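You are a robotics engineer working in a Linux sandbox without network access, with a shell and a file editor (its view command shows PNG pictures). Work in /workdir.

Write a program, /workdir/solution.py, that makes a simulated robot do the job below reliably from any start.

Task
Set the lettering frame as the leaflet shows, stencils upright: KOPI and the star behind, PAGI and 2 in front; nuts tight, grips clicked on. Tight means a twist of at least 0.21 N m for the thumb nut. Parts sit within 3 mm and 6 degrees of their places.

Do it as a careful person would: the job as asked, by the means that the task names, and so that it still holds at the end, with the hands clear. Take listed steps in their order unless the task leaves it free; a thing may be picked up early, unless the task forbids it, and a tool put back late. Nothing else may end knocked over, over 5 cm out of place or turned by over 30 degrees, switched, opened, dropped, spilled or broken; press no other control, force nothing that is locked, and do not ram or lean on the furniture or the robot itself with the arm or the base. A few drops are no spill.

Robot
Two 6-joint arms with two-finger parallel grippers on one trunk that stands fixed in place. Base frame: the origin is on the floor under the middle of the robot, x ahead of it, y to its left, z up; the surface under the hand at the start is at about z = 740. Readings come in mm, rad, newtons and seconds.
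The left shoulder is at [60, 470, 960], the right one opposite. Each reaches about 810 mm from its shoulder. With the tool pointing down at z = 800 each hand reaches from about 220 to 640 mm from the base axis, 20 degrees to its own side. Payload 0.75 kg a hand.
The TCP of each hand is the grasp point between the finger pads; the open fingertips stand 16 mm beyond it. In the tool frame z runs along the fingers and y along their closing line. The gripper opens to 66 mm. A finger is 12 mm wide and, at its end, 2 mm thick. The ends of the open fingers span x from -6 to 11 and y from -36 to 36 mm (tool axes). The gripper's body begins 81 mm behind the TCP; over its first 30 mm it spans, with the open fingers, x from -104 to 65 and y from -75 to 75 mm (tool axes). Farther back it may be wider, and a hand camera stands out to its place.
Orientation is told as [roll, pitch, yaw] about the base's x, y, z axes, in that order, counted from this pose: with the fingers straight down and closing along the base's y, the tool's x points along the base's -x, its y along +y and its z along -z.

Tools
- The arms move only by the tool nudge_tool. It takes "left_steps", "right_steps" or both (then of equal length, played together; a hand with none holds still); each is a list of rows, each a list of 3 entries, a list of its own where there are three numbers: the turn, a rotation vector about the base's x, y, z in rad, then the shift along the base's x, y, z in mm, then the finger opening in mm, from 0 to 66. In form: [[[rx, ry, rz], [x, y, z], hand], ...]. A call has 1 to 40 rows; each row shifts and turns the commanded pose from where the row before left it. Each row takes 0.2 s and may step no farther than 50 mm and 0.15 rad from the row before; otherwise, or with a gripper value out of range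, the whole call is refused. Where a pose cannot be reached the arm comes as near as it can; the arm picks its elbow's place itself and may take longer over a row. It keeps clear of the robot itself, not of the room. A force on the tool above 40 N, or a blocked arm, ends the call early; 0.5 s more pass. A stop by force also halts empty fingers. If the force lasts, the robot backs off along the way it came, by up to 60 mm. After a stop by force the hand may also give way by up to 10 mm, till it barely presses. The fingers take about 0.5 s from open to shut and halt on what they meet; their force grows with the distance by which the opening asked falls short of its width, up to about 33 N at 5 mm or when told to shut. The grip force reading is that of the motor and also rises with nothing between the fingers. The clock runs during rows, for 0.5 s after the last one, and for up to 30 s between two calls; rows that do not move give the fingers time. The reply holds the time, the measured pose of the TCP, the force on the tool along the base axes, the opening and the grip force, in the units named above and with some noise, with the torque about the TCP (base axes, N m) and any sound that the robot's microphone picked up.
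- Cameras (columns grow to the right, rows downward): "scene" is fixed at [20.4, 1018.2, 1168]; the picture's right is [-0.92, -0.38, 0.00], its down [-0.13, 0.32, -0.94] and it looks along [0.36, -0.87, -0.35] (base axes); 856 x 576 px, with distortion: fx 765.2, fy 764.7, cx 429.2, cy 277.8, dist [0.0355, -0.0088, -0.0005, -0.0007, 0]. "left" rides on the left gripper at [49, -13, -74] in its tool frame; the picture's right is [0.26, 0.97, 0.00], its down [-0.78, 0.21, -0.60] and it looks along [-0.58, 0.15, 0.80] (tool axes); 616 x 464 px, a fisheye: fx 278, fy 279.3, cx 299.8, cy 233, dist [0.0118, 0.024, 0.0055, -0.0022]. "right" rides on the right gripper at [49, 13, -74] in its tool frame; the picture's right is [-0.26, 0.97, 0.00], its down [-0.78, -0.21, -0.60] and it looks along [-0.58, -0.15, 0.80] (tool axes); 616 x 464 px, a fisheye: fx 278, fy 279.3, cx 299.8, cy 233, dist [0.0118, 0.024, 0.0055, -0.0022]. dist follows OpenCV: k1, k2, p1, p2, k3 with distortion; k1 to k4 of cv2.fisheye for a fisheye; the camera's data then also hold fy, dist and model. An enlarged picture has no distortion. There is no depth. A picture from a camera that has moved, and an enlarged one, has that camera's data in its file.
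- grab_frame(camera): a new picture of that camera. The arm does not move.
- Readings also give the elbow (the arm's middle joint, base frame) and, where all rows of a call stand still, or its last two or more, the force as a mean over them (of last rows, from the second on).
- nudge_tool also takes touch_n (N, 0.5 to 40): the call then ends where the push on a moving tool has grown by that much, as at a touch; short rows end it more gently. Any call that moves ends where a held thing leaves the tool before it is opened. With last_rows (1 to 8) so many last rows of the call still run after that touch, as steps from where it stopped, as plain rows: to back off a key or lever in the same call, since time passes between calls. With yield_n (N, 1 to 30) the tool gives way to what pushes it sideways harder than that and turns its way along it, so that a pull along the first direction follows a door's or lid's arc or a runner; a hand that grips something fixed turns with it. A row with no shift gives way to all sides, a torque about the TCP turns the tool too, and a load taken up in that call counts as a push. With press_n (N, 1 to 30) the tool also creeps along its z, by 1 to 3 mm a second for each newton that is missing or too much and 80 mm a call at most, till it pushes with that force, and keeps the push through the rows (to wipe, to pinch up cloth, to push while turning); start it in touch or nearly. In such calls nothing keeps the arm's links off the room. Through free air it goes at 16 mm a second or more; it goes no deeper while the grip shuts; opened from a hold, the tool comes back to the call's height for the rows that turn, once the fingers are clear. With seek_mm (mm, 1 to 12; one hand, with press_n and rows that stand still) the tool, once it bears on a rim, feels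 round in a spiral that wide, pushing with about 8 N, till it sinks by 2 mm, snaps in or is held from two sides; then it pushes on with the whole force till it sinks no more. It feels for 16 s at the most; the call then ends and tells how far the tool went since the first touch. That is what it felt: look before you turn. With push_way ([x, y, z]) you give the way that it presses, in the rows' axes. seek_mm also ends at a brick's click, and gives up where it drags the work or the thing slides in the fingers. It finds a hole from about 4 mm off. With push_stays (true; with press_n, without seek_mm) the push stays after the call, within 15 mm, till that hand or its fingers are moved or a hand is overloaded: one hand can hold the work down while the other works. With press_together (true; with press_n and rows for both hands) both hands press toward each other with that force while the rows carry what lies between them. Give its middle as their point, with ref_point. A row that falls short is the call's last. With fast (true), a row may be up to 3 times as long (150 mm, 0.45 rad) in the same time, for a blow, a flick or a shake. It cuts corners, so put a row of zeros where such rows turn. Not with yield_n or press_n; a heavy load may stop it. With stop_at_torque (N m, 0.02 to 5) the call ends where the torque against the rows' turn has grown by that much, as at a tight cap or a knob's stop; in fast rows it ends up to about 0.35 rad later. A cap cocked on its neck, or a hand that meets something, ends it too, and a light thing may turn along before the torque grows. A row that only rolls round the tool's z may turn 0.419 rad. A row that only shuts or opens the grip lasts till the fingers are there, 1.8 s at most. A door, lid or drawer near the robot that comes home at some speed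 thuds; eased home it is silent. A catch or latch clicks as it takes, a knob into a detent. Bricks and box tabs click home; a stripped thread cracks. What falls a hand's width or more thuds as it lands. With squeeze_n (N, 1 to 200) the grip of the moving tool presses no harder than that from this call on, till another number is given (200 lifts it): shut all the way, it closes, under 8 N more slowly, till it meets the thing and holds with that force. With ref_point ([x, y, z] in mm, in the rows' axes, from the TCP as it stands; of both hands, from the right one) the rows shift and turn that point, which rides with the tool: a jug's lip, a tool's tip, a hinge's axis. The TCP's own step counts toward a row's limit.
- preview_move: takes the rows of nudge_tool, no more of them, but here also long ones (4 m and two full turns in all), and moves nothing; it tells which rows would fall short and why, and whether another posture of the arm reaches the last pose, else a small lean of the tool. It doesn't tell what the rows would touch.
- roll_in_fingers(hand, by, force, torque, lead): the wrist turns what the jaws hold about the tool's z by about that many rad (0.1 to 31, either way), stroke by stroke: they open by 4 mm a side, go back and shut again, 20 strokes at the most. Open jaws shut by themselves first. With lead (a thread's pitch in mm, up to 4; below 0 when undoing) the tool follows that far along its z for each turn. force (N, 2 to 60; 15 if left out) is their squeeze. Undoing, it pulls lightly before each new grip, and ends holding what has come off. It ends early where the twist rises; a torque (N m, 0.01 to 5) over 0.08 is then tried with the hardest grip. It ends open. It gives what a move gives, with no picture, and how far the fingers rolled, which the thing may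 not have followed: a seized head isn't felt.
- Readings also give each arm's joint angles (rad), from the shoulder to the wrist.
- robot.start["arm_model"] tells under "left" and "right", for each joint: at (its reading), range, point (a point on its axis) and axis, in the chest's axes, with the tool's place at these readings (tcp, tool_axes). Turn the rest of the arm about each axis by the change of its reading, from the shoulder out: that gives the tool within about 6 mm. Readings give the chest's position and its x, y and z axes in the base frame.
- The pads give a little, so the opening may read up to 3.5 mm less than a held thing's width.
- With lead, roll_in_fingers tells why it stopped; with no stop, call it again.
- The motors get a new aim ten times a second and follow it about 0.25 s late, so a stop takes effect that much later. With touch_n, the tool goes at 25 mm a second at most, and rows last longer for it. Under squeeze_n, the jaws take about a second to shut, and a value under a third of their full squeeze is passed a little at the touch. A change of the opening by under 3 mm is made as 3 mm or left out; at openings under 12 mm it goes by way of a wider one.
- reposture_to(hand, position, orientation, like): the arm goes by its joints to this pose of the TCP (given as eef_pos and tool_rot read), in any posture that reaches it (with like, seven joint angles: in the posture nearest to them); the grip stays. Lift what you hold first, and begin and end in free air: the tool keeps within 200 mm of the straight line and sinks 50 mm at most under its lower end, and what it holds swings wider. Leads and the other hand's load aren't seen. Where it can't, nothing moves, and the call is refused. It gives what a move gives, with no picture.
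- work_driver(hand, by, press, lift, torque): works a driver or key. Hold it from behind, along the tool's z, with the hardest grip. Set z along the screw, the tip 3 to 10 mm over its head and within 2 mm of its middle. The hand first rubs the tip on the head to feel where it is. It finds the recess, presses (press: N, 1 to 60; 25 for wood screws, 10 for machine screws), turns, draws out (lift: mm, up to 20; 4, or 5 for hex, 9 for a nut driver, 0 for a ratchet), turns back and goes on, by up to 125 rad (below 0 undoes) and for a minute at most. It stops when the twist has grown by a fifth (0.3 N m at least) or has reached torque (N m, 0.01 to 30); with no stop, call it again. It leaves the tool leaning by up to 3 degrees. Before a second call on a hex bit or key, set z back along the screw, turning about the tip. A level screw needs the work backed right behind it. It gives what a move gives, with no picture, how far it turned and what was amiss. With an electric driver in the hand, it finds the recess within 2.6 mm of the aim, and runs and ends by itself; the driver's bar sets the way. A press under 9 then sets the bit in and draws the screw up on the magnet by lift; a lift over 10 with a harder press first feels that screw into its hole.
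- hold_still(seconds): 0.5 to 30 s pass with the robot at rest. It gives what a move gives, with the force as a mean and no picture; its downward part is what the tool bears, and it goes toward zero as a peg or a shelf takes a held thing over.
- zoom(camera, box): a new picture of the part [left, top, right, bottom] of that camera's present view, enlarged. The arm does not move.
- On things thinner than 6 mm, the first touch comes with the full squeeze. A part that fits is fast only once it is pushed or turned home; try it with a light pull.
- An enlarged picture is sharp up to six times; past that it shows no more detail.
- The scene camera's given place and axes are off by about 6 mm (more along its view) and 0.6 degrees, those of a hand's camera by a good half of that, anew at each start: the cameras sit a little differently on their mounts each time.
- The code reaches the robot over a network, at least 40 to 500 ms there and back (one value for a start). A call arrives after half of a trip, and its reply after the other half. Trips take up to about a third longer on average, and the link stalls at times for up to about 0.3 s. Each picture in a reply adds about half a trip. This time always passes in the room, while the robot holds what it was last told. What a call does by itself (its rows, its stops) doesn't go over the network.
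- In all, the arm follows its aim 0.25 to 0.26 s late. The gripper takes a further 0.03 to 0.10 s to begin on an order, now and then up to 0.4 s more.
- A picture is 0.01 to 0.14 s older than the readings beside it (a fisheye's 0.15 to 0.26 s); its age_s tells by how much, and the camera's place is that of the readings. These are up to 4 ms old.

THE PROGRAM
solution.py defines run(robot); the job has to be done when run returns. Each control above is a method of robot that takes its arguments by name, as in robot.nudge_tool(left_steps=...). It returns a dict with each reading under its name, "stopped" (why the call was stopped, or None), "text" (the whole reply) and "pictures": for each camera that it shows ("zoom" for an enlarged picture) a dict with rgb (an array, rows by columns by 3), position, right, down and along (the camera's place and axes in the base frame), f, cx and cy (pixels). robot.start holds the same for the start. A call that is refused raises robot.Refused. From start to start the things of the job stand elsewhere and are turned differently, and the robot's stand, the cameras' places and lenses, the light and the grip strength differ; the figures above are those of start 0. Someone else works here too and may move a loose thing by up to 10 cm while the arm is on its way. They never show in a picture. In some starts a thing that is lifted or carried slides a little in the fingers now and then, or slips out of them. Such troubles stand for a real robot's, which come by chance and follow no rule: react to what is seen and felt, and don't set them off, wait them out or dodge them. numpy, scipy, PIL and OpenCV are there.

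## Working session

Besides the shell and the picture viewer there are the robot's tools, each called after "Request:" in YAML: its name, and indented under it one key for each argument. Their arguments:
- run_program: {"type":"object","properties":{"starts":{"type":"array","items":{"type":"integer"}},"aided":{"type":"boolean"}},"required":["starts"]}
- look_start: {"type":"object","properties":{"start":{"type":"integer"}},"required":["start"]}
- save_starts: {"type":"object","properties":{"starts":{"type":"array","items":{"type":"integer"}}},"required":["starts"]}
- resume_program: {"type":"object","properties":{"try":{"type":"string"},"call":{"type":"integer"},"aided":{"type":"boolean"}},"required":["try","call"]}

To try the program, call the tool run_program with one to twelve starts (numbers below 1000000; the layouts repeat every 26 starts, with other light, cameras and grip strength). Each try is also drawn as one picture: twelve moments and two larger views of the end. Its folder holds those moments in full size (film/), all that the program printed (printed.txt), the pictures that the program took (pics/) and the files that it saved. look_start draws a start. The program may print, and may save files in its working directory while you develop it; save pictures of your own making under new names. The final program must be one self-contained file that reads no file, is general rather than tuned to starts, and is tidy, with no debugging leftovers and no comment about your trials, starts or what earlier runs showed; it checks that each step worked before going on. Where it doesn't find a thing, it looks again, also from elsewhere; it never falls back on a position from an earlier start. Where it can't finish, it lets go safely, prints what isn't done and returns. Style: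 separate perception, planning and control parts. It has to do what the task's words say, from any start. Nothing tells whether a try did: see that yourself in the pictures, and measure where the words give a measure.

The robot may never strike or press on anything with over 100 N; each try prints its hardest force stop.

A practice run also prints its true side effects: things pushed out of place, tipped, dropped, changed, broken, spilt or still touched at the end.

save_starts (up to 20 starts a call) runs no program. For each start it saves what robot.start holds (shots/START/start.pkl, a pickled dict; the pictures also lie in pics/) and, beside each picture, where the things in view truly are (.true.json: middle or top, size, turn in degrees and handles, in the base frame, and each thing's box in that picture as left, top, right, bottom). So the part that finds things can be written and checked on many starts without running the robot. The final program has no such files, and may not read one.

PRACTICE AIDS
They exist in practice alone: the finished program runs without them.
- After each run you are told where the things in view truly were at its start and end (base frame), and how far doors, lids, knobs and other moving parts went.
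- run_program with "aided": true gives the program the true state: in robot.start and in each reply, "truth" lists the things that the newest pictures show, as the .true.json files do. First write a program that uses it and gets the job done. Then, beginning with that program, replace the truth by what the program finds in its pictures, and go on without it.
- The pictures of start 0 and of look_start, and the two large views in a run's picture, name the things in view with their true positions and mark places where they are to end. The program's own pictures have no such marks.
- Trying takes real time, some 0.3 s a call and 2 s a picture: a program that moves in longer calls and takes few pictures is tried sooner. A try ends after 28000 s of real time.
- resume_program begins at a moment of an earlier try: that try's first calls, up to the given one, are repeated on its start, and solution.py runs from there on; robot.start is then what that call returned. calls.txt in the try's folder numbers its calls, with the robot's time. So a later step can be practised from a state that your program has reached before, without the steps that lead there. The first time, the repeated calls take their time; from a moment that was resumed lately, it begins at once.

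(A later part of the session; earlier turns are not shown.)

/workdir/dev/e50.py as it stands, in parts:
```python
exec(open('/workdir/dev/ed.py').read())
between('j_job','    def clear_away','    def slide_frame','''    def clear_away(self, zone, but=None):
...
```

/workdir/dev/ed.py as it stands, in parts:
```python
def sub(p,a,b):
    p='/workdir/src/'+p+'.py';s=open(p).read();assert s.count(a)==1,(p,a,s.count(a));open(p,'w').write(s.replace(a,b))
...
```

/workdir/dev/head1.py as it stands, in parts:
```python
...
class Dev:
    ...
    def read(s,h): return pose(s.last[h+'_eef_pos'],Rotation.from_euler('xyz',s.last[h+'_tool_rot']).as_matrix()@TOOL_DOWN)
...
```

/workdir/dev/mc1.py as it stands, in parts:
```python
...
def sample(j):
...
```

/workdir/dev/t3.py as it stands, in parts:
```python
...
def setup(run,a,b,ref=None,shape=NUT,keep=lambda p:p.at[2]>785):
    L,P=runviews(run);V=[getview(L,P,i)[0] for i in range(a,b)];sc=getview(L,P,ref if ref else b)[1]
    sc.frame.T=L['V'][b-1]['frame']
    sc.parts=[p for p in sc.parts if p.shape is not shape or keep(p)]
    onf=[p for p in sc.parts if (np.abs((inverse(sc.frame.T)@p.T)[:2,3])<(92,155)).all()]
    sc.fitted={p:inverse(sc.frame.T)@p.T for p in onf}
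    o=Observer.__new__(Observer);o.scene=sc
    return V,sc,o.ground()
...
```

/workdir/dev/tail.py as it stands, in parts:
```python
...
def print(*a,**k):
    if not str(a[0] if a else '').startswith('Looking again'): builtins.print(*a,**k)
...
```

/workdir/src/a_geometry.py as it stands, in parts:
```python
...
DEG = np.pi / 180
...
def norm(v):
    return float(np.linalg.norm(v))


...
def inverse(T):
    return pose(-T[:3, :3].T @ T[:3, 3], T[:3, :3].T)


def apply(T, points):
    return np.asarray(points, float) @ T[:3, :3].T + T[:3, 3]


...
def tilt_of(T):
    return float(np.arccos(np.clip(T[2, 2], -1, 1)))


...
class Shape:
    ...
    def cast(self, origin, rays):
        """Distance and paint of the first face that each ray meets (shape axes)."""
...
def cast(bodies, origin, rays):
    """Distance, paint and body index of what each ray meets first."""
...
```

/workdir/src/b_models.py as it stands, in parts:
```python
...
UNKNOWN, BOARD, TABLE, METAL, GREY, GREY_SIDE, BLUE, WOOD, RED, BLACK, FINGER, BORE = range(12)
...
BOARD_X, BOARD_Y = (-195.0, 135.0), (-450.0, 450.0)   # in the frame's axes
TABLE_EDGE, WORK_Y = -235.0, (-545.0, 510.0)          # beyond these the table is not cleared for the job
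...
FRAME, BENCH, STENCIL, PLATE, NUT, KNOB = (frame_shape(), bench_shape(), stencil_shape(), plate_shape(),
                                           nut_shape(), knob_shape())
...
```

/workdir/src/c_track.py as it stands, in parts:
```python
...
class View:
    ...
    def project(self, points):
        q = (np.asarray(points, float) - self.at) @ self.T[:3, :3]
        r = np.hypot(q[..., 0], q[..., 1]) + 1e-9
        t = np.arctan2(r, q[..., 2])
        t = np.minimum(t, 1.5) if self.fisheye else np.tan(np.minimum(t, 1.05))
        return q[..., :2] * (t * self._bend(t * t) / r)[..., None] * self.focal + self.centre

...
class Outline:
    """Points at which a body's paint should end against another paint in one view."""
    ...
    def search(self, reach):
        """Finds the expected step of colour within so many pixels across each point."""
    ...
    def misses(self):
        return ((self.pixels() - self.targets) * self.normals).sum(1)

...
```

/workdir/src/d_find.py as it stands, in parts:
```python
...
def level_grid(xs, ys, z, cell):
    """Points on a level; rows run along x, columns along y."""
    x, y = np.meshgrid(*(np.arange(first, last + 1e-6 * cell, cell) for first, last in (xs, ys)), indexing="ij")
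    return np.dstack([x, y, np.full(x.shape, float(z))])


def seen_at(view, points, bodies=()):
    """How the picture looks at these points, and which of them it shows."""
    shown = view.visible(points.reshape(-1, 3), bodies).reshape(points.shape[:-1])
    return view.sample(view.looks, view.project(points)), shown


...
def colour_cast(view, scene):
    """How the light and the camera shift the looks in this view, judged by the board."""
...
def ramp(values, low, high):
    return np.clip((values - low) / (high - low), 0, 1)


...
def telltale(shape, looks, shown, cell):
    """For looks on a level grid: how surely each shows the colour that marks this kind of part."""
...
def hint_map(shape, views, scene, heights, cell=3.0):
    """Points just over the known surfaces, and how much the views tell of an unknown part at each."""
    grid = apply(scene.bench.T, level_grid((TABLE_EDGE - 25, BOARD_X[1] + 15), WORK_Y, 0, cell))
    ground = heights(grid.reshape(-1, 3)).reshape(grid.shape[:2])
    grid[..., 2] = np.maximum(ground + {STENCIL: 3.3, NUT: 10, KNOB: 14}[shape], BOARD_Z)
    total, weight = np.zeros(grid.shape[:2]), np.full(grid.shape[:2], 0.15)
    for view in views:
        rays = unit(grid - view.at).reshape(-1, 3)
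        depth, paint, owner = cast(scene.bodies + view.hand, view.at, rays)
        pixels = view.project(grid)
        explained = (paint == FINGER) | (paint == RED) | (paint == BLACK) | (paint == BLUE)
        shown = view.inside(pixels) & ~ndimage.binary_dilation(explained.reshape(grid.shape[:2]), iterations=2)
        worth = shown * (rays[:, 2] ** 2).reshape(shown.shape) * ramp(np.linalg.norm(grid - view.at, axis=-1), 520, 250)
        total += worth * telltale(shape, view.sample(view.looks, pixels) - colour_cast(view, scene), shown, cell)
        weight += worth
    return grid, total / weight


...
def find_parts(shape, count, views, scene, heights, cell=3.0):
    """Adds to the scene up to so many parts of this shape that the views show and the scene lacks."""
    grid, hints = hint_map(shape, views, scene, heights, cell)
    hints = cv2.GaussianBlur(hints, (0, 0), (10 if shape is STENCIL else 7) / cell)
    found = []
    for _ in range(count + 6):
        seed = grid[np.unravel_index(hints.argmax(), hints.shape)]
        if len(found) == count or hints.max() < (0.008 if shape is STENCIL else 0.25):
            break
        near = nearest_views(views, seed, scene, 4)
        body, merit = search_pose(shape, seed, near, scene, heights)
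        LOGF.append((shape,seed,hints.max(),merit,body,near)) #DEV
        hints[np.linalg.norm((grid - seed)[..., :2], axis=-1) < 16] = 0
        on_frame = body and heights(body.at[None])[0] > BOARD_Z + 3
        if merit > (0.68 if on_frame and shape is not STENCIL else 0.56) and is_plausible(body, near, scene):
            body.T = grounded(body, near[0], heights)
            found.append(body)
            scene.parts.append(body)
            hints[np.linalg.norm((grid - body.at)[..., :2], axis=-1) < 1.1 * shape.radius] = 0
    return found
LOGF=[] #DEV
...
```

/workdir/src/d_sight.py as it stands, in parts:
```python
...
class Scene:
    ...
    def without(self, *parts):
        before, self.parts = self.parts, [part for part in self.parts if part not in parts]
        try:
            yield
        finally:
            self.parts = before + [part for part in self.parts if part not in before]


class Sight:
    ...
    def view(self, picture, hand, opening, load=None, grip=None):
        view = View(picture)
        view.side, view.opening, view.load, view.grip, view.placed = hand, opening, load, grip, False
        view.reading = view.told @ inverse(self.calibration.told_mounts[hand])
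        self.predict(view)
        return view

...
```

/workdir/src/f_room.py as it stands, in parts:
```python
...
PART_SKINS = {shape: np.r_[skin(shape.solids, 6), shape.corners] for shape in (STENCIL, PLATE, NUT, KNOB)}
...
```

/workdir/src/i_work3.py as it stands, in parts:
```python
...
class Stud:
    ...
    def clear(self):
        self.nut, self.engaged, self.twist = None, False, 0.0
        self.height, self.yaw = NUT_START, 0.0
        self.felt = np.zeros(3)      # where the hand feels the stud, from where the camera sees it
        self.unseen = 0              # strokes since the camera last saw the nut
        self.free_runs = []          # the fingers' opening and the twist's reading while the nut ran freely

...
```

View /workdir/dev/a.png

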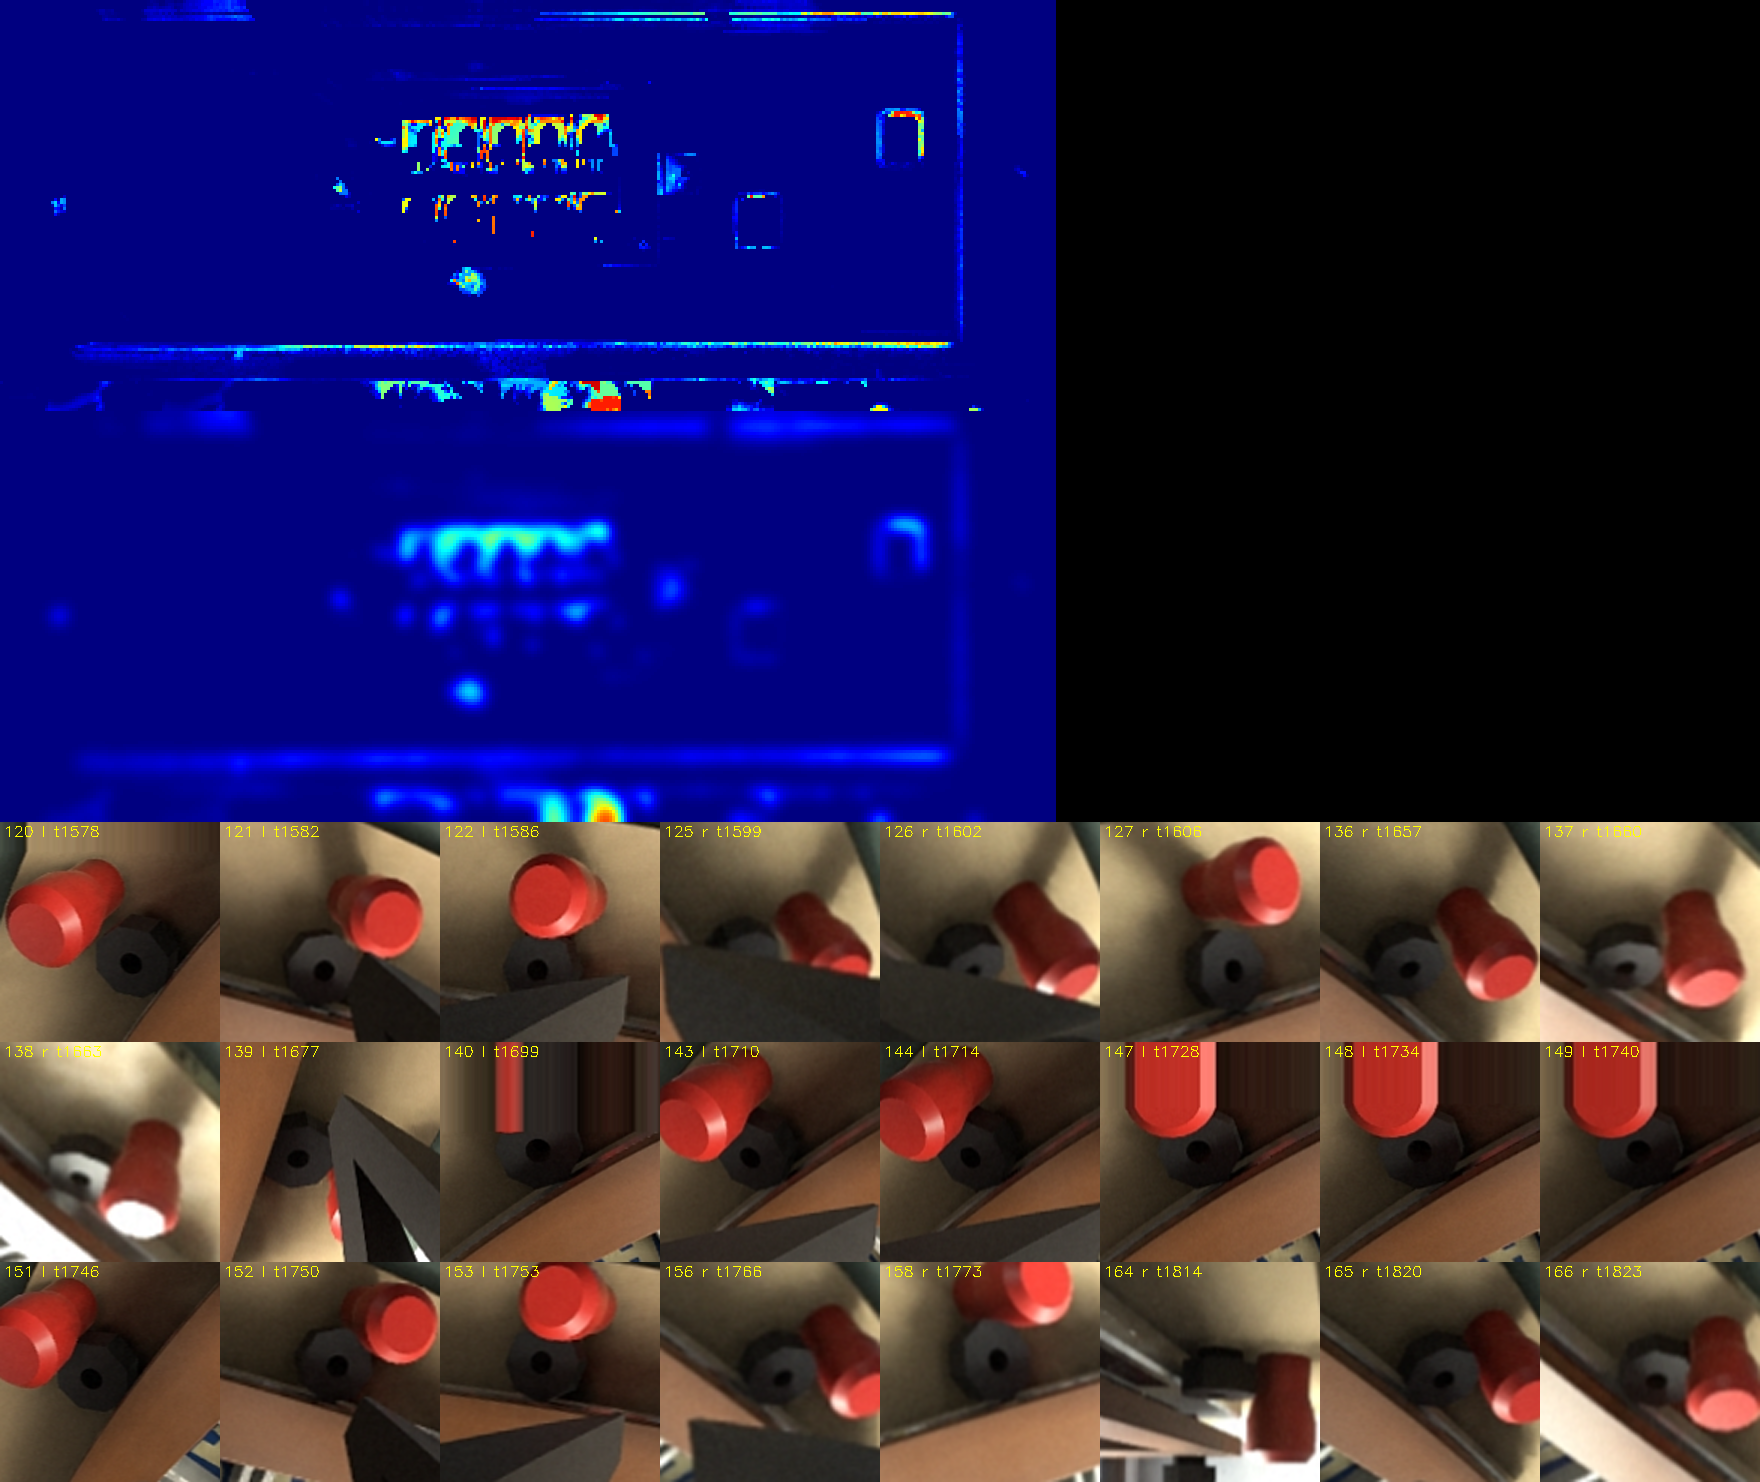

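```bash
cd /workdir && sed -n 1,60p src/b_models.py && python3 - <<'EOF'
exec(open('dev/ed.py').read())
sub('d_find','''    grid = apply(scene.bench.T, level_grid((TABLE_EDGE - 25, BOARD_X[1] + 15), WORK_Y, 0, cell))
''','''    grid = apply(scene.bench.T, level_grid((TABLE_EDGE - 25 * (shape is not NUT), BOARD_X[1] + 15), WORK_Y, 0, cell))
''')
sub('d_find','''        total += worth * telltale(shape, view.sample(view.looks, pixels) - colour_cast(view, scene), shown, cell)
''','''        shady = (shape is NUT) * np.isin(paint, (GREY, GREY_SIDE)).reshape(shown.shape)
        looks = view.sample(view.looks, pixels) - colour_cast(view, scene)
        total += worth * (1 - 0.6 * shady) * telltale(shape, looks, shown, cell)
''')
sub('d_find','''        depth, paint, owner = cast(scene.bodies + view.hand, view.at, rays)
        pixels = view.project(grid)
''','''        paint, pixels = cast(scene.bodies + view.hand, view.at, rays)[1], view.project(grid)
''')
sub('d_find','''(0.008 if shape is STENCIL else 0.25)''','''(0.008 if shape is STENCIL else 0.18)''')
EOF
cat > dev/t5.py <<'EOF'
__name__='x';exec(open('/workdir/dev/t3.py').read())
def feats(body,near,sc):
    with sc.without(body):
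        O=[Outline(v,body,sc.bodies) for v in near];best=0;neutral=[];W=[]
        for o in O:
            o.search(2.5)
            if len(o):
                g=o.found&(np.abs(o.misses())<1.5)
                if g.sum(): best=max(best,g.sum()*(1-norm(o.normals[g].mean(0))))
        pts=apply(body.T,0.7*PART_SKINS[NUT])
        for v in near:
            lk,sh=seen_at(v,pts,sc.bodies);lk=lk-colour_cast(v,sc)
            neutral+=list((ramp(np.abs(lk[:,1]),.25,.12)*ramp(np.abs(lk[:,2]),.11,.05))[sh])
    return best,np.mean(neutral) if neutral else 0
out=[]
for a in sys.argv[2:]:
    run,i0,i1=(a.split(':')+['0','14'])[:3];LOGF.clear()
    V,sc,g=setup(run,int(i0),int(i1));f=find_parts(NUT,5 if i0=='0' else 3,V,sc,g)
    for shape,seed,h,m,body,near in LOGF:
        if m>0.45:
            b,n=feats(body,near,sc);q=(inverse(sc.bench.T)@body.T)[:3,3]
            print(a,'hint %.2f merit %.2f round %.0f neutral %.2f'%(h,m,b,n),q.round(),int(tilt_of(body.T)/DEG),body in f,flush=True)
EOF
(OMP_NUM_THREADS=1 python3 dev/t5.py x 052_start139:119:133 052_start139:113:116 052_start139:136:139 052_start139:165:168 052_start139:150:164 052_start139 050_start93:87:90 050_start93:121:135 052_start134:111:113 052_start134 052_start130 052_start133 052_start132 052_start151 > dev/n1.txt 2>&1 &) ; (OMP_NUM_THREADS=1 python3 dev/t5.py x $(cd runs; ls -d 050_*) > dev/n2.txt 2>&1 &) ; cat src/e_kinematics.py; sed -n 1,161p src/f_room.py
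```

```text
# =====================================================================================
# Part models
# =====================================================================================

UNKNOWN, BOARD, TABLE, METAL, GREY, GREY_SIDE, BLUE, WOOD, RED, BLACK, FINGER, BORE = range(12)
# How each paint looks under white light: log brightness, log red / blue, log red / green.
LOOKS = np.array([[np.nan] * 3, [4.75, 0.34, 0.12], [4.45, -0.05, -0.12], [4.95, 0, 0], [5.2, 0.05, 0.01],
                  [4.75, 0.05, 0.01], [3.75, -0.88, -0.42], [4.55, 0.55, 0.3], [4.3, 1.15, 1.05],
                  [3.85, -0.02, -0.01], [3.65, 0, 0], [3.1, -0.02, -0.01]])

TABLE_Z, BOARD_Z = 740.0, 752.0
FRAME_TOP, LEDGE, EAR_TOP = 13.0, 6.0, 10.5           # above the board
STUD_X, STUD_Y, STUD_TOP = 66.0, 132.0, 44.5
PIN_Y, PIN_TOP = 172.0, 22.5
ROW_X, PITCH = 39.0, 44.45
PLATE_Z = 27.0                                        # the plate's middle when it lies on the stencils
NUT_START, NUT_Z = 47.3, 40.0                         # a nut's middle at the thread's start, and on the plate
LEAD, FLAT = 1.25, np.pi / 4                          # the thread's pitch; the turn from one flat of a nut to the next
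KNOB_Z = EAR_TOP + 20
BOARD_X, BOARD_Y = (-195.0, 135.0), (-450.0, 450.0)   # in the frame's axes
TABLE_EDGE, WORK_Y = -235.0, (-545.0, 510.0)          # beyond these the table is not cleared for the job


def frame_shape():
    """Origin under the frame's middle; x points from the FRONT label to the back row."""
    solids = []
    for s in (1, -1):
        solids += [box((-90, 90), (s * 109.5, s * 150), (0, FRAME_TOP), METAL, UNKNOWN, 2),
                   box((s * 65.5, s * 90), (-113, 113), (0, FRAME_TOP), METAL, UNKNOWN, 2),
                   box((-20, 20), (s * 149, s * 190), (0, EAR_TOP), METAL, UNKNOWN, 0.6),
                   box((s * 60, s * 66), (-110, 110), (0, LEDGE), METAL, UNKNOWN),
                   lathe([(4, EAR_TOP), (4, PIN_TOP - 3), (2, PIN_TOP)], UNKNOWN, centre=(0, s * PIN_Y), facets=8)]
        solids += [lathe([(4.2, FRAME_TOP), (4.2, STUD_TOP)], UNKNOWN, centre=(t * STUD_X, s * STUD_Y), facets=8)
                   for t in (1, -1)]
        solids += [box((-66, 66), (s * y - 1.5, s * y + 1.5), (0, FRAME_TOP), METAL, UNKNOWN, (0, 1.4))
                   for y in (PITCH / 2, PITCH * 1.5)]
    solids += [box((-12.5, 12.5), (-113, 113), (0, FRAME_TOP), METAL, UNKNOWN, 2),
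               box((-18, 18), (-110, 110), (0, LEDGE), METAL, UNKNOWN),
               box((-85, -71), (-45, 45), (FRAME_TOP, FRAME_TOP + 0.2), RED)]
    return Shape(solids, 5.0)


def bench_shape():
    """The board and the table under it, in the frame's axes."""
    return Shape([box(BOARD_X, BOARD_Y, (TABLE_Z - BOARD_Z, 0), BOARD),
                  box((TABLE_EDGE, 330), (-800, 700), (-40, TABLE_Z - BOARD_Z), TABLE, UNKNOWN)], 4.0)


def stencil_shape():
    """Origin at the middle; x points to the top of the letter."""
    solids = [box((-21.6, 21.6), (-15.6, 15.6), (-8, -4.7), BLUE)]
    for s in (1, -1):
        solids += [box((s * 21.5, s * 26), (-20, 20), (-6, 8), GREY, GREY_SIDE),
                   box((-26, 26), (s * 15.5, s * 20), (-6, 8), GREY, GREY_SIDE)]
    return Shape(solids, 4.0)


def plate_shape():


# =====================================================================================
# Planning: kinematics
# =====================================================================================

TOOL_DOWN = np.diag([-1.0, 1.0, -1.0])


def tool_axes(yaw, tilt=0.0, lean=0.0):
    """Fingers down and closing along heading(yaw + 90 deg), then tilted about the closing line.

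    A positive tilt swings the fingertips toward heading(yaw) and lowers the camera's side;
    lean then swings them sideways, toward heading(yaw + 90 deg).
    """
    return turn(Z * yaw) @ turn(X * lean) @ turn(-Y * tilt) @ TOOL_DOWN


def tool_angles(T):
    """Yaw, tilt and lean of a tool's pose."""
    yaw, lean, tilt = Rotation.from_matrix(T[:3, :3] @ TOOL_DOWN).as_euler("ZXY")
    return np.array([yaw, -tilt, lean])


class Kinematics:
    """One arm's chain: waist, shoulder, elbow and a roll-pitch-roll wrist."""

    def __init__(self, model, chest):
        used = [i for i, (low, high) in enumerate(model["range"]) if high > low]
        self.used = used
        self.rest = np.array(model["at"])[used]
        self.limits = np.array(model["range"])[used]
        self.points = np.array(model["point"])[used] + chest
        self.axes = unit(np.array(model["axis"])[used])
        u, _, v = np.linalg.svd(np.array(model["tool_axes"]).T)
        self.rest_tool = pose(np.array(model["tcp"]) + chest, u @ v)
        self.shoulder, elbow, wrist = self.points[1], self.points[2], self.points[4]
        self.upper, self.fore = norm(elbow - self.shoulder), norm(wrist - elbow)
        self.wrist_in_tool = apply(inverse(self.rest_tool), wrist)
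        rise = np.arccos((elbow - self.shoulder)[2] / self.upper)
        self.shoulder_zero = rise - self.rest[1]
        self.elbow_zero = np.arccos((wrist - elbow)[2] / self.fore) - rise - self.rest[2]
        self.waist_zero = np.arctan2(*(wrist - self.shoulder)[1::-1]) - self.axes[0, 2] * self.rest[0]

    def forward(self, q):
        """The tool's pose, and the Jacobian of its shift and turn."""
        T, axes, points = np.eye(4), [], []
        for axis, point, angle in zip(self.axes, self.points, np.asarray(q) - self.rest):
            axes.append(T[:3, :3] @ axis)
            points.append(apply(T, point))
            T = T @ swung(np.eye(4), point, axis * angle)
        T = T @ self.rest_tool
        return T, np.c_[np.cross(axes, T[:3, 3] - np.array(points)), axes].T

    def wrist(self, T):
        """From the shoulder to the wrist, for one tool pose or an array of them."""
        return T[..., :3, :3] @ self.wrist_in_tool + T[..., :3, 3] - self.shoulder

    def azimuth(self, T):
        offset = self.wrist(T)
        return np.arctan2(offset[..., 1], offset[..., 0])

    def spare_reach(self, T, errors):
        """How much farther out, level, the wrist could go from this pose, given the joints' errors."""
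        x, y, z = np.moveaxis(self.wrist(T), -1, 0)
        lowest = self.limits[1, 1] + errors[1] + self.shoulder_zero
        bend = self.limits[2, 0] + errors[2] + self.elbow_zero
        longest = norm((self.upper + self.fore * np.cos(bend), self.fore * np.sin(bend)))
        drop = self.upper * np.cos(lowest) - z
        farthest = np.where(drop > -self.fore * np.cos(lowest + bend),
                            self.upper * np.sin(lowest) + np.sqrt(np.maximum(self.fore ** 2 - drop ** 2, 0)),
                            np.sqrt(np.maximum(longest ** 2 - z ** 2, 0)))
        return farthest - np.hypot(x, y)

    def solve(self, T):
        """Joint angles, elbow up and wrist bent down, for a pose within reach (or an array of poses)."""
        offset, azimuth = self.wrist(T), self.azimuth(T)
        span = np.linalg.norm(offset, axis=-1)
        bend = np.arccos(np.clip((span ** 2 - self.upper ** 2 - self.fore ** 2) / (2 * self.upper * self.fore), -1, 1))
        rise = (np.arccos(offset[..., 2] / span)
                - np.arctan2(self.fore * np.sin(bend), self.upper + self.fore * np.cos(bend)))
        cos, sin, slope = np.cos(azimuth)[..., None], np.sin(azimuth)[..., None], (rise + bend)[..., None]
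        # The tool's axes, as seen from the forearm.
        outward, across = cos * T[..., 0, :3] + sin * T[..., 1, :3], cos * T[..., 1, :3] - sin * T[..., 0, :3]
        along = np.sin(slope) * outward + np.cos(slope) * T[..., 2, :3]
        under = np.cos(slope) * outward - np.sin(slope) * T[..., 2, :3]
        hand = np.sign(self.axes[0, 2])
        return np.stack([hand * wrap(azimuth - self.waist_zero), rise - self.shoulder_zero, bend - self.elbow_zero,
                         hand * np.arctan2(across[..., 2], under[..., 2]), np.arccos(np.clip(along[..., 2], -1, 1)),
                         hand * np.arctan2(along[..., 1], -along[..., 0])], -1)

    def spare_turn(self, q):
        """About how far the tool can turn till a joint of the wrist is at its limit, or the wrist is stretched."""
        twist, pitch, roll = np.moveaxis(q[..., 3:], -1, 0)
        return np.minimum.reduce([1.75 - np.abs(twist), self.limits[4, 1] - pitch, pitch - 0.2,
                                  (self.limits[5, 1] - np.abs(roll)) * np.sin(pitch)])

    def winding(self, q):
        """Roughly the tool's yaw at these joint angles, counted on beyond half a turn."""
        return self.waist_zero + np.sign(self.axes[0, 2]) * (q[0] - q[5])


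# =====================================================================================
# Planning: free room and routes
# =====================================================================================

MARGINS = (1, 2, 4, 6, 9, 12)
MAP_CORNER, MAP_SIZE = np.array([100.0, -700.0]), (850, 1500)


def skin(solids, spacing):
    """Points strewn over the faces of solids."""
    points = []
    for solid in solids:
        for a, b, c in solid.corners[ConvexHull(solid.corners).simplices]:
            count = int(max(norm(a - b), norm(b - c), norm(c - a)) / spacing) + 1
            points += [(a * i + b * j + c * (count - i - j)) / count
                       for i in range(count + 1) for j in range(count + 1 - i)]
    points = np.array(points)
    return points[np.unique(np.round(points / (0.7 * spacing)), axis=0, return_index=True)[1]]


TIP_SKIN = np.r_[skin(FINGERTIPS[1].solids, 4), FINGERTIPS[1].corners]
ROOT_SKIN = np.r_[skin(FINGER_ROOTS[1].solids, 12), FINGER_ROOTS[1].corners]
BLOCK_SKIN = np.vstack([skin(HAND_BLOCKS, 14)] + [block.corners for block in HAND_BLOCKS])
PART_SKINS = {shape: np.r_[skin(shape.solids, 6), shape.corners] for shape in (STENCIL, PLATE, NUT, KNOB)}


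def hand_skin(opening):
    """Points on the fingertips, and on the rest of the hand."""
    tips, roots = (np.vstack([(points + Y * opening / 2) * (1, s, 1) for s in (1, -1)])
                   for points in (TIP_SKIN, ROOT_SKIN))
    return tips, np.r_[roots, BLOCK_SKIN]


def map_cells(points):
    cells = (points[..., :2] - MAP_CORNER + 0.5).astype(np.int32)
    return np.clip(cells[..., 0], 0, MAP_SIZE[0] - 1), np.clip(cells[..., 1], 0, MAP_SIZE[1] - 1)


def raise_map(heights, body):
    """Enters a body's upper surface in a height map of 1 mm cells."""
    for solid in body.shape.solids:
        rows, columns = map_cells(apply(body.T, solid.corners))
        x, y = np.ogrid[rows.min():rows.max() + 1, columns.min():columns.max() + 1]
        top, bottom = np.full((x.size, y.size), np.inf, np.float32), np.float32(-np.inf)
        for a, b, c, d in (solid.planes @ inverse(body.T)):
            level = -(a * (x + MAP_CORNER[0]) + b * (y + MAP_CORNER[1]) + d).astype(np.float32)
            if c > -1e-4:
                top = np.minimum(top, level / np.float32(max(c, 1e-4)))
            else:
                bottom = np.maximum(bottom, level / np.float32(c))
        heights[x, y] = np.maximum(heights[x, y], np.where(top > np.maximum(bottom, 600), top, 0))


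def height_map(bodies):
    heights = np.full(MAP_SIZE, TABLE_Z, np.float32)
    for body in bodies:
        raise_map(heights, body)
    return heights


class Room:
    """Height maps of the scene, widened by each of the margins."""

    def __init__(self, scene, *more):
        self.heights = height_map(scene.bodies + scene.kept_free + list(more))
        self.widened = [cv2.dilate(self.heights, cv2.getStructuringElement(cv2.MORPH_ELLIPSE, (2 * m + 1,) * 2))
                        for m in MARGINS]

    def depth(self, points, level):
        """How far the points (or each set of them) reach under the map of this level of margin."""
        return (self.widened[level][map_cells(points)] - points[..., 2]).max(-1)

    def margins(self, tools, opening):
        """For each tool: its fingertips' side room (0 if none; the hand needs more), and the room under them."""
        if len(tools) > 100:
            return np.hstack([self.margins(half, opening) for half in np.array_split(tools, 2)])
        axes, positions = np.float32(tools[:, :3, :3]).swapaxes(1, 2), np.float32(tools[:, None, :3, 3])
        tips, rest = (np.float32(points) @ axes + positions for points in hand_skin(opening))
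        side, free = np.zeros(len(tools)), np.arange(len(tools))
        for level in range(len(MARGINS) - 2):
            free = free[self.depth(tips[free], level) < 0.5]
            free = free[self.depth(rest[free], level + 2) < -MARGINS[level + 1]]
            side[free] = MARGINS[level]
        return side, -self.depth(tips, 0)

    def rise(self, tool, points, headroom):
        """How far a tool has to go up to give its points this headroom and the widest margin."""
        return max(self.depth(apply(tool, points), -1) + headroom, 0)

    def free_spots(self, radius, count):
        """So many spots on the board, spread out, that have this much room around them; each with its spare room."""
        clear, inside = (cv2.distanceTransform(free.astype(np.uint8), cv2.DIST_L2, 5)
                         for free in (~ndimage.binary_fill_holes(self.heights > BOARD_Z + 1), self.heights > BOARD_Z - 1))
        room = np.minimum(clear, inside) * (inside > 24)
        spots = []
        while len(spots) < count and room.max() > radius:
            row, column = np.unravel_index(np.minimum(room, radius + 25).argmax(), room.shape)
            spots.append(np.r_[MAP_CORNER + (row, column), BOARD_Z, room[row, column] - radius])
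            cv2.circle(room, (int(column), int(row)), 32, 0, -1)
        return np.array(spots).reshape(-1, 4)


class Reach:
    """What one arm can reach, by its calibration."""

    def __init__(self, calibration, side):
        self.side, self.chain = side, calibration.chains[side]
        self.to_arm = inverse(calibration.foot(side))
        stretched = self.chain.forward(np.array([0.6, 1.0, 0.7, 0, 1, 0]))[1]
        self.errors = calibration.joint_errors(side, stretched)

    def spare(self, tool):
        return self.chain.spare_reach(self.to_arm @ tool, self.errors)

    def joints(self, tool):
        """How the joints read at a pose, or at each of an array of poses."""
        return wrap(self.chain.solve(self.to_arm @ tool) - self.errors)

    def strain(self, tool, least=4.0):
        """0 for an easy pose, more toward the arm's limits, infinite beyond them; also for arrays of poses."""
        spare, wrist = self.spare(tool), self.chain.spare_turn(self.joints(tool))
        return np.where((spare < least) | (spare > 380) | (wrist < 0.08), np.inf,
                        np.interp(spare, (0, 16, 45), (3, 0.65, 0)) + np.interp(wrist, (0.08, 0.16, 0.4), (1.6, 0.6, 0)))


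def route(reach, room, start, end, points, headroom=14):
    """Poses from start to end that keep the tool's points over everything, and the wrist's roll within its limits."""
    chain, first, last = reach.chain, tool_angles(start), tool_angles(end)
    for angles, T in ((first, start), (last, end)):
        winding = chain.winding(reach.joints(T))
        angles[0] = winding + wrap(angles[0] - winding)
    wrists = [apply(T, chain.wrist_in_tool) for T in (start, end)]
    poses = []
    for share in np.linspace(0, 1, int(max(norm(wrists[1] - wrists[0]) / 15, norm(last - first) / 0.08)) + 2):
        axes = tool_axes(*(first + share * (last - first)))
        position = wrists[0] + share * (wrists[1] - wrists[0]) - axes @ chain.wrist_in_tool
        poses.append(pose((*position[:2], start[2, 3] + share * (end[2, 3] - start[2, 3])), axes))
    heights = np.array([T[2, 3] + room.rise(T, points, headroom) for T in poses])
    steps = np.abs(np.subtract.outer(*[np.arange(len(poses))] * 2))
    for T, height in zip(poses, (heights - 10 * np.maximum(steps - 1, 0)).max(1)):
        T[2, 3] = height
    return poses + [end]


def lookout(reach, room, mount, point, distance, direction, yaw=None):
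    """A pose from which the hand's camera sees the point beside the fingers, looking about this way."""
    ray = unit(mount[:3, :3] @ (0, -0.4, 1))
    azimuth = np.arctan2(*(point - reach.chain.shoulder)[1::-1])
    points = np.vstack(hand_skin(66))
    best, least = None, np.inf
    for heading_angle, tilt in itertools.product(azimuth + np.arange(-90, 91, 15) * DEG, np.arange(-30, 46, 7.5) * DEG):
        axes = tool_axes(heading_angle, tilt)
        tool = pose(point - axes @ (mount[:3, 3] + ray * distance), axes)
        cost = 3 * norm(axes @ ray - unit(direction)) + 0.3 * abs(wrap(heading_angle - (azimuth if yaw is None else yaw)))
        if cost < least:
            cost += reach.strain(tool, 15)
        if cost < least and not room.rise(tool, points, 15):
            best, least = tool, cost
    return best
```

```bash
cd /workdir && ls -la src dev | head -120 && wc -l src/*.py && tail -n 60 dev/n1.txt dev/n2.txt
```

```text
dev:
total 4264
drwxr-xr-x  3 agent agent    4096 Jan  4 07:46 .
drwxr-xr-x  8 agent agent    4096 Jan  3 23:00 ..
-rw-r--r--  1 agent agent 1098259 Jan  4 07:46 a.png
-rw-r--r--  1 agent agent     672 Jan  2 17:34 al.py
-rw-r--r--  1 agent agent 1751581 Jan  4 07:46 b.png
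-rw-r--r--  1 agent agent    3290 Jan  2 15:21 bundle.py
-rw-r--r--  1 agent agent    3654 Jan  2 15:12 cam.py
-rw-r--r--  1 agent agent     578 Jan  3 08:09 crops.py
-rw-r--r--  1 agent agent    4705 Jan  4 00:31 e45.py
-rw-r--r--  1 agent agent     440 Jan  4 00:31 e45b.py
-rw-r--r--  1 agent agent    1158 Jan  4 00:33 e45c.py
-rw-r--r--  1 agent agent    2154 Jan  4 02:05 e46.py
-rw-r--r--  1 agent agent     461 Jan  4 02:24 e47.py
-rw-r--r--  1 agent agent     303 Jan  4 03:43 e48.py
-rw-r--r--  1 agent agent     961 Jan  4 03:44 e49.py
-rw-r--r--  1 agent agent    3356 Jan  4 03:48 e50.py
-rw-r--r--  1 agent agent     324 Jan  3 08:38 ed.py
-rw-r--r--  1 agent agent    1697 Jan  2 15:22 errs.py
-rw-r--r--  1 agent agent    1153 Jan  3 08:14 ev1.py
-rw-r--r--  1 agent agent     575 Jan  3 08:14 events.py
-rw-r--r--  1 agent agent     994 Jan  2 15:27 exp1.py
-rw-r--r--  1 agent agent     386 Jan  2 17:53 exp10.py
-rw-r--r--  1 agent agent     726 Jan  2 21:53 exp11.py
-rw-r--r--  1 agent agent    2471 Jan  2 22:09 exp12.py
-rw-r--r--  1 agent agent    1239 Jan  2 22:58 exp13.py
-rw-r--r--  1 agent agent    1448 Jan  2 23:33 exp14.py
-rw-r--r--  1 agent agent    1737 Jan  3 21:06 exp15.py
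-rw-r--r--  1 agent agent     466 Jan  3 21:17 exp16.py
-rw-r--r--  1 agent agent     788 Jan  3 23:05 exp17.py
-rw-r--r--  1 agent agent     612 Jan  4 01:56 exp18.py
-rw-r--r--  1 agent agent     641 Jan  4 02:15 exp19.py
-rw-r--r--  1 agent agent     582 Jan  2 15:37 exp2.py
-rw-r--r--  1 agent agent     186 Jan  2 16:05 exp3.py
-rw-r--r--  1 agent agent     190 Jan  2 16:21 exp4.py
-rw-r--r--  1 agent agent     999 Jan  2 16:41 exp5.py
-rw-r--r--  1 agent agent      59 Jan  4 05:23 exp51.py
-rw-r--r--  1 agent agent     212 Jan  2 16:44 exp6.py
-rw-r--r--  1 agent agent    1452 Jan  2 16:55 exp7.py
-rw-r--r--  1 agent agent    1217 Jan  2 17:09 exp8.py
-rw-r--r--  1 agent agent     249 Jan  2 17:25 exp9.py
-rw-r--r--  1 agent agent     567 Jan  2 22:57 far.py
-rw-r--r--  1 agent agent     116 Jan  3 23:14 final.sh
-rw-r--r--  1 agent agent  156233 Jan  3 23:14 final_check.py
-rw-r--r--  1 agent agent     836 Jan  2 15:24 fing.py
-rw-r--r--  1 agent agent     524 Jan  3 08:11 fingers.py
-rw-r--r--  1 agent agent    3226 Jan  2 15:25 fingfit.py
-rw-r--r--  1 agent agent       1 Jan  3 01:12 full.py
-rw-r--r--  1 agent agent   38512 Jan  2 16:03 glyphs.pkl
-rw-r--r--  1 agent agent     638 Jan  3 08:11 gripfit.py
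-rw-r--r--  1 agent agent    1509 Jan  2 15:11 head0.py
-rw-r--r--  1 agent agent    1131 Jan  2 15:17 head1.py
-rw-r--r--  1 agent agent    1724 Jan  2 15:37 head2.py
-rw-r--r--  1 agent agent    1119 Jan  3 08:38 jamplan.py
-rw-r--r--  1 agent agent    2309 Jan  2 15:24 kinfit.py
-rw-r--r--  1 agent agent     719 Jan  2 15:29 lag.py
-rw-r--r--  1 agent agent     593 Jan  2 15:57 lag2.py
-rw-r--r--  1 agent agent    1482 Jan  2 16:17 lag3.py
-rw-r--r--  1 agent agent     912 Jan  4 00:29 lat.py
-rw-r--r--  1 agent agent  736914 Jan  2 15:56 letters.pkl
-rw-r--r--  1 agent agent    5958 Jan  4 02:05 lib.py
-rw-r--r--  1 agent agent   25172 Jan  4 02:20 mc0.pkl
-rw-r--r--  1 agent agent     612 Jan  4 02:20 mc0.py
-rw-r--r--  1 agent agent    2477 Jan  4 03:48 mc1.py
-rw-r--r--  1 agent agent    1705 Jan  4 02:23 mc1_1.pkl
-rw-r--r--  1 agent agent     632 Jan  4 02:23 mc1_2.pkl
-rw-r--r--  1 agent agent    1213 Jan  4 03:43 mc2.py
-rw-r--r--  1 agent agent    1718 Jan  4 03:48 mc3.py
-rw-r--r--  1 agent agent     747 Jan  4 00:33 mem.py
-rw-r--r--  1 agent agent     496 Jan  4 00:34 mem2.py
-rw-r--r--  1 agent agent   20464 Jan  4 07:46 memlog.txt
-rw-r--r--  1 agent agent     104 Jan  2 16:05 mk.sh
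-rw-r--r--  1 agent agent      47 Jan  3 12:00 mon.txt
-rw-r--r--  1 agent agent     718 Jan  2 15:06 mont.py
-rw-r--r--  1 agent agent    1004 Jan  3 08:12 mountev.py
-rw-r--r--  1 agent agent    1129 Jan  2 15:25 mounts.pkl
-rw-r--r--  1 agent agent     647 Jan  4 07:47 n1.txt
-rw-r--r--  1 agent agent       0 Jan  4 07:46 n2.txt
-rw-r--r--  1 agent agent     550 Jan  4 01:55 near.py
drwxr-xr-x 12 agent agent    4096 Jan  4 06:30 old
-rw-r--r--  1 agent agent    1264 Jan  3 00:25 order.py
-rw-r--r--  1 agent agent    3091 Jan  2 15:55 parts_009_start28.pkl
-rw-r--r--  1 agent agent    3091 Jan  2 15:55 parts_009_start30.pkl
-rw-r--r--  1 agent agent    3091 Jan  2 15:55 parts_009_start36.pkl
-rw-r--r--  1 agent agent    3091 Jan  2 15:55 parts_009_start39.pkl
-rw-r--r--  1 agent agent    3091 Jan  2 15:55 parts_009_start45.pkl
-rw-r--r--  1 agent agent    3091 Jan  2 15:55 parts_009_start46.pkl
-rw-r--r--  1 agent agent    3091 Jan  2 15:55 parts_009_start47.pkl
-rw-r--r--  1 agent agent    3091 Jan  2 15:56 parts_009_start50.pkl
-rw-r--r--  1 agent agent     808 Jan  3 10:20 pc2.py
-rw-r--r--  1 agent agent     872 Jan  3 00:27 picks.py
-rw-r--r--  1 agent agent    1566 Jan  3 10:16 pinfit.py
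-rw-r--r--  1 agent agent     742 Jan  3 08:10 places.py
-rw-r--r--  1 agent agent    2188 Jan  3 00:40 plansim.py
-rw-r--r--  1 agent agent     856 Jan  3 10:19 postcheck.py
-rw-r--r--  1 agent agent    1873 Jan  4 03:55 r1.txt
-rw-r--r--  1 agent agent    1857 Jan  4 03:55 r2.txt
-rw-r--r--  1 agent agent    1761 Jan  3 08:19 resurvey.py
-rw-r--r--  1 agent agent     409 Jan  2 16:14 show.py
-rw-r--r--  1 agent agent     846 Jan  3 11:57 signs.py
-rw-r--r--  1 agent agent     772 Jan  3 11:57 signs2.py
-rw-r--r--  1 agent agent    1135 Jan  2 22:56 stiff.py
-rw-r--r--  1 agent agent     530 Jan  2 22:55 stiff2.py
-rw-r--r--  1 agent agent     631 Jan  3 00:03 stiff3.py
-rw-r--r--  1 agent agent    1143 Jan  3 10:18 studfit.py
-rw-r--r--  1 agent agent     292 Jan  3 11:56 sum.sh
-rw-r--r--  1 agent agent     974 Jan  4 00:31 sw.py
-rw-r--r--  1 agent agent     450 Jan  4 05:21 t1.py
-rw-r--r--  1 agent agent    1452 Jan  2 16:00 t10.py
-rw-r--r--  1 agent agent     749 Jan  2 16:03 t11.py
-rw-r--r--  1 agent agent    2602 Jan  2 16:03 t12.py
-rw-r--r--  1 agent agent     800 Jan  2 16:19 t13.py
-rw-r--r--  1 agent agent     573 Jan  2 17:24 t14.py
-rw-r--r--  1 agent agent    1161 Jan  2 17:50 t15.py
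-rw-r--r--  1 agent agent     455 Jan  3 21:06 t16.py
-rw-r--r--  1 agent agent     704 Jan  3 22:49 t17.py
-rw-r--r--  1 agent agent     751 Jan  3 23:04 t18.py
-rw-r--r--  1 agent agent    1284 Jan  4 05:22 t2.py
-rw-r--r--  1 agent agent    1534 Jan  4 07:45 t3.py
   206 src/a_geometry.py
   182 src/b_models.py
   270 src/c_track.py
   128 src/d_calibration.py
   347 src/d_find.py
   199 src/d_sight.py
   100 src/e_kinematics.py
   161 src/f_room.py
   330 src/g_plan.py
   244 src/h_arm.py
   236 src/i_work.py
   191 src/i_work2.py
   305 src/i_work3.py
   328 src/j_job.py
     7 src/z_dev.py
  3234 total
==> dev/n1.txt <==
052_start139:119:133 hint 0.42 merit 0.85 round 0 neutral 1.00 [-238.  -88.    3.] 107 False
052_start139:119:133 hint 0.35 merit 0.87 round 0 neutral 0.98 [-239.  -58.    3.] 108 False
052_start139:119:133 hint 0.33 merit 0.61 round 30 neutral 0.75 [-134.   42.    8.] 0 True
052_start139:119:133 hint 0.29 merit 0.80 round 0 neutral 1.00 [-238.  -89.    4.] 106 False
052_start139:119:133 hint 0.27 merit 0.81 round 0 neutral 0.98 [-238.  -49.    4.] 72 False
052_start139:119:133 hint 0.23 merit 0.76 round 0 neutral 1.00 [-239. -107.    1.] 108 False
052_start139:119:133 hint 0.23 merit 0.68 round 0 neutral 1.00 [-239. -321.    0.] 69 False

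==> dev/n2.txt <==
```

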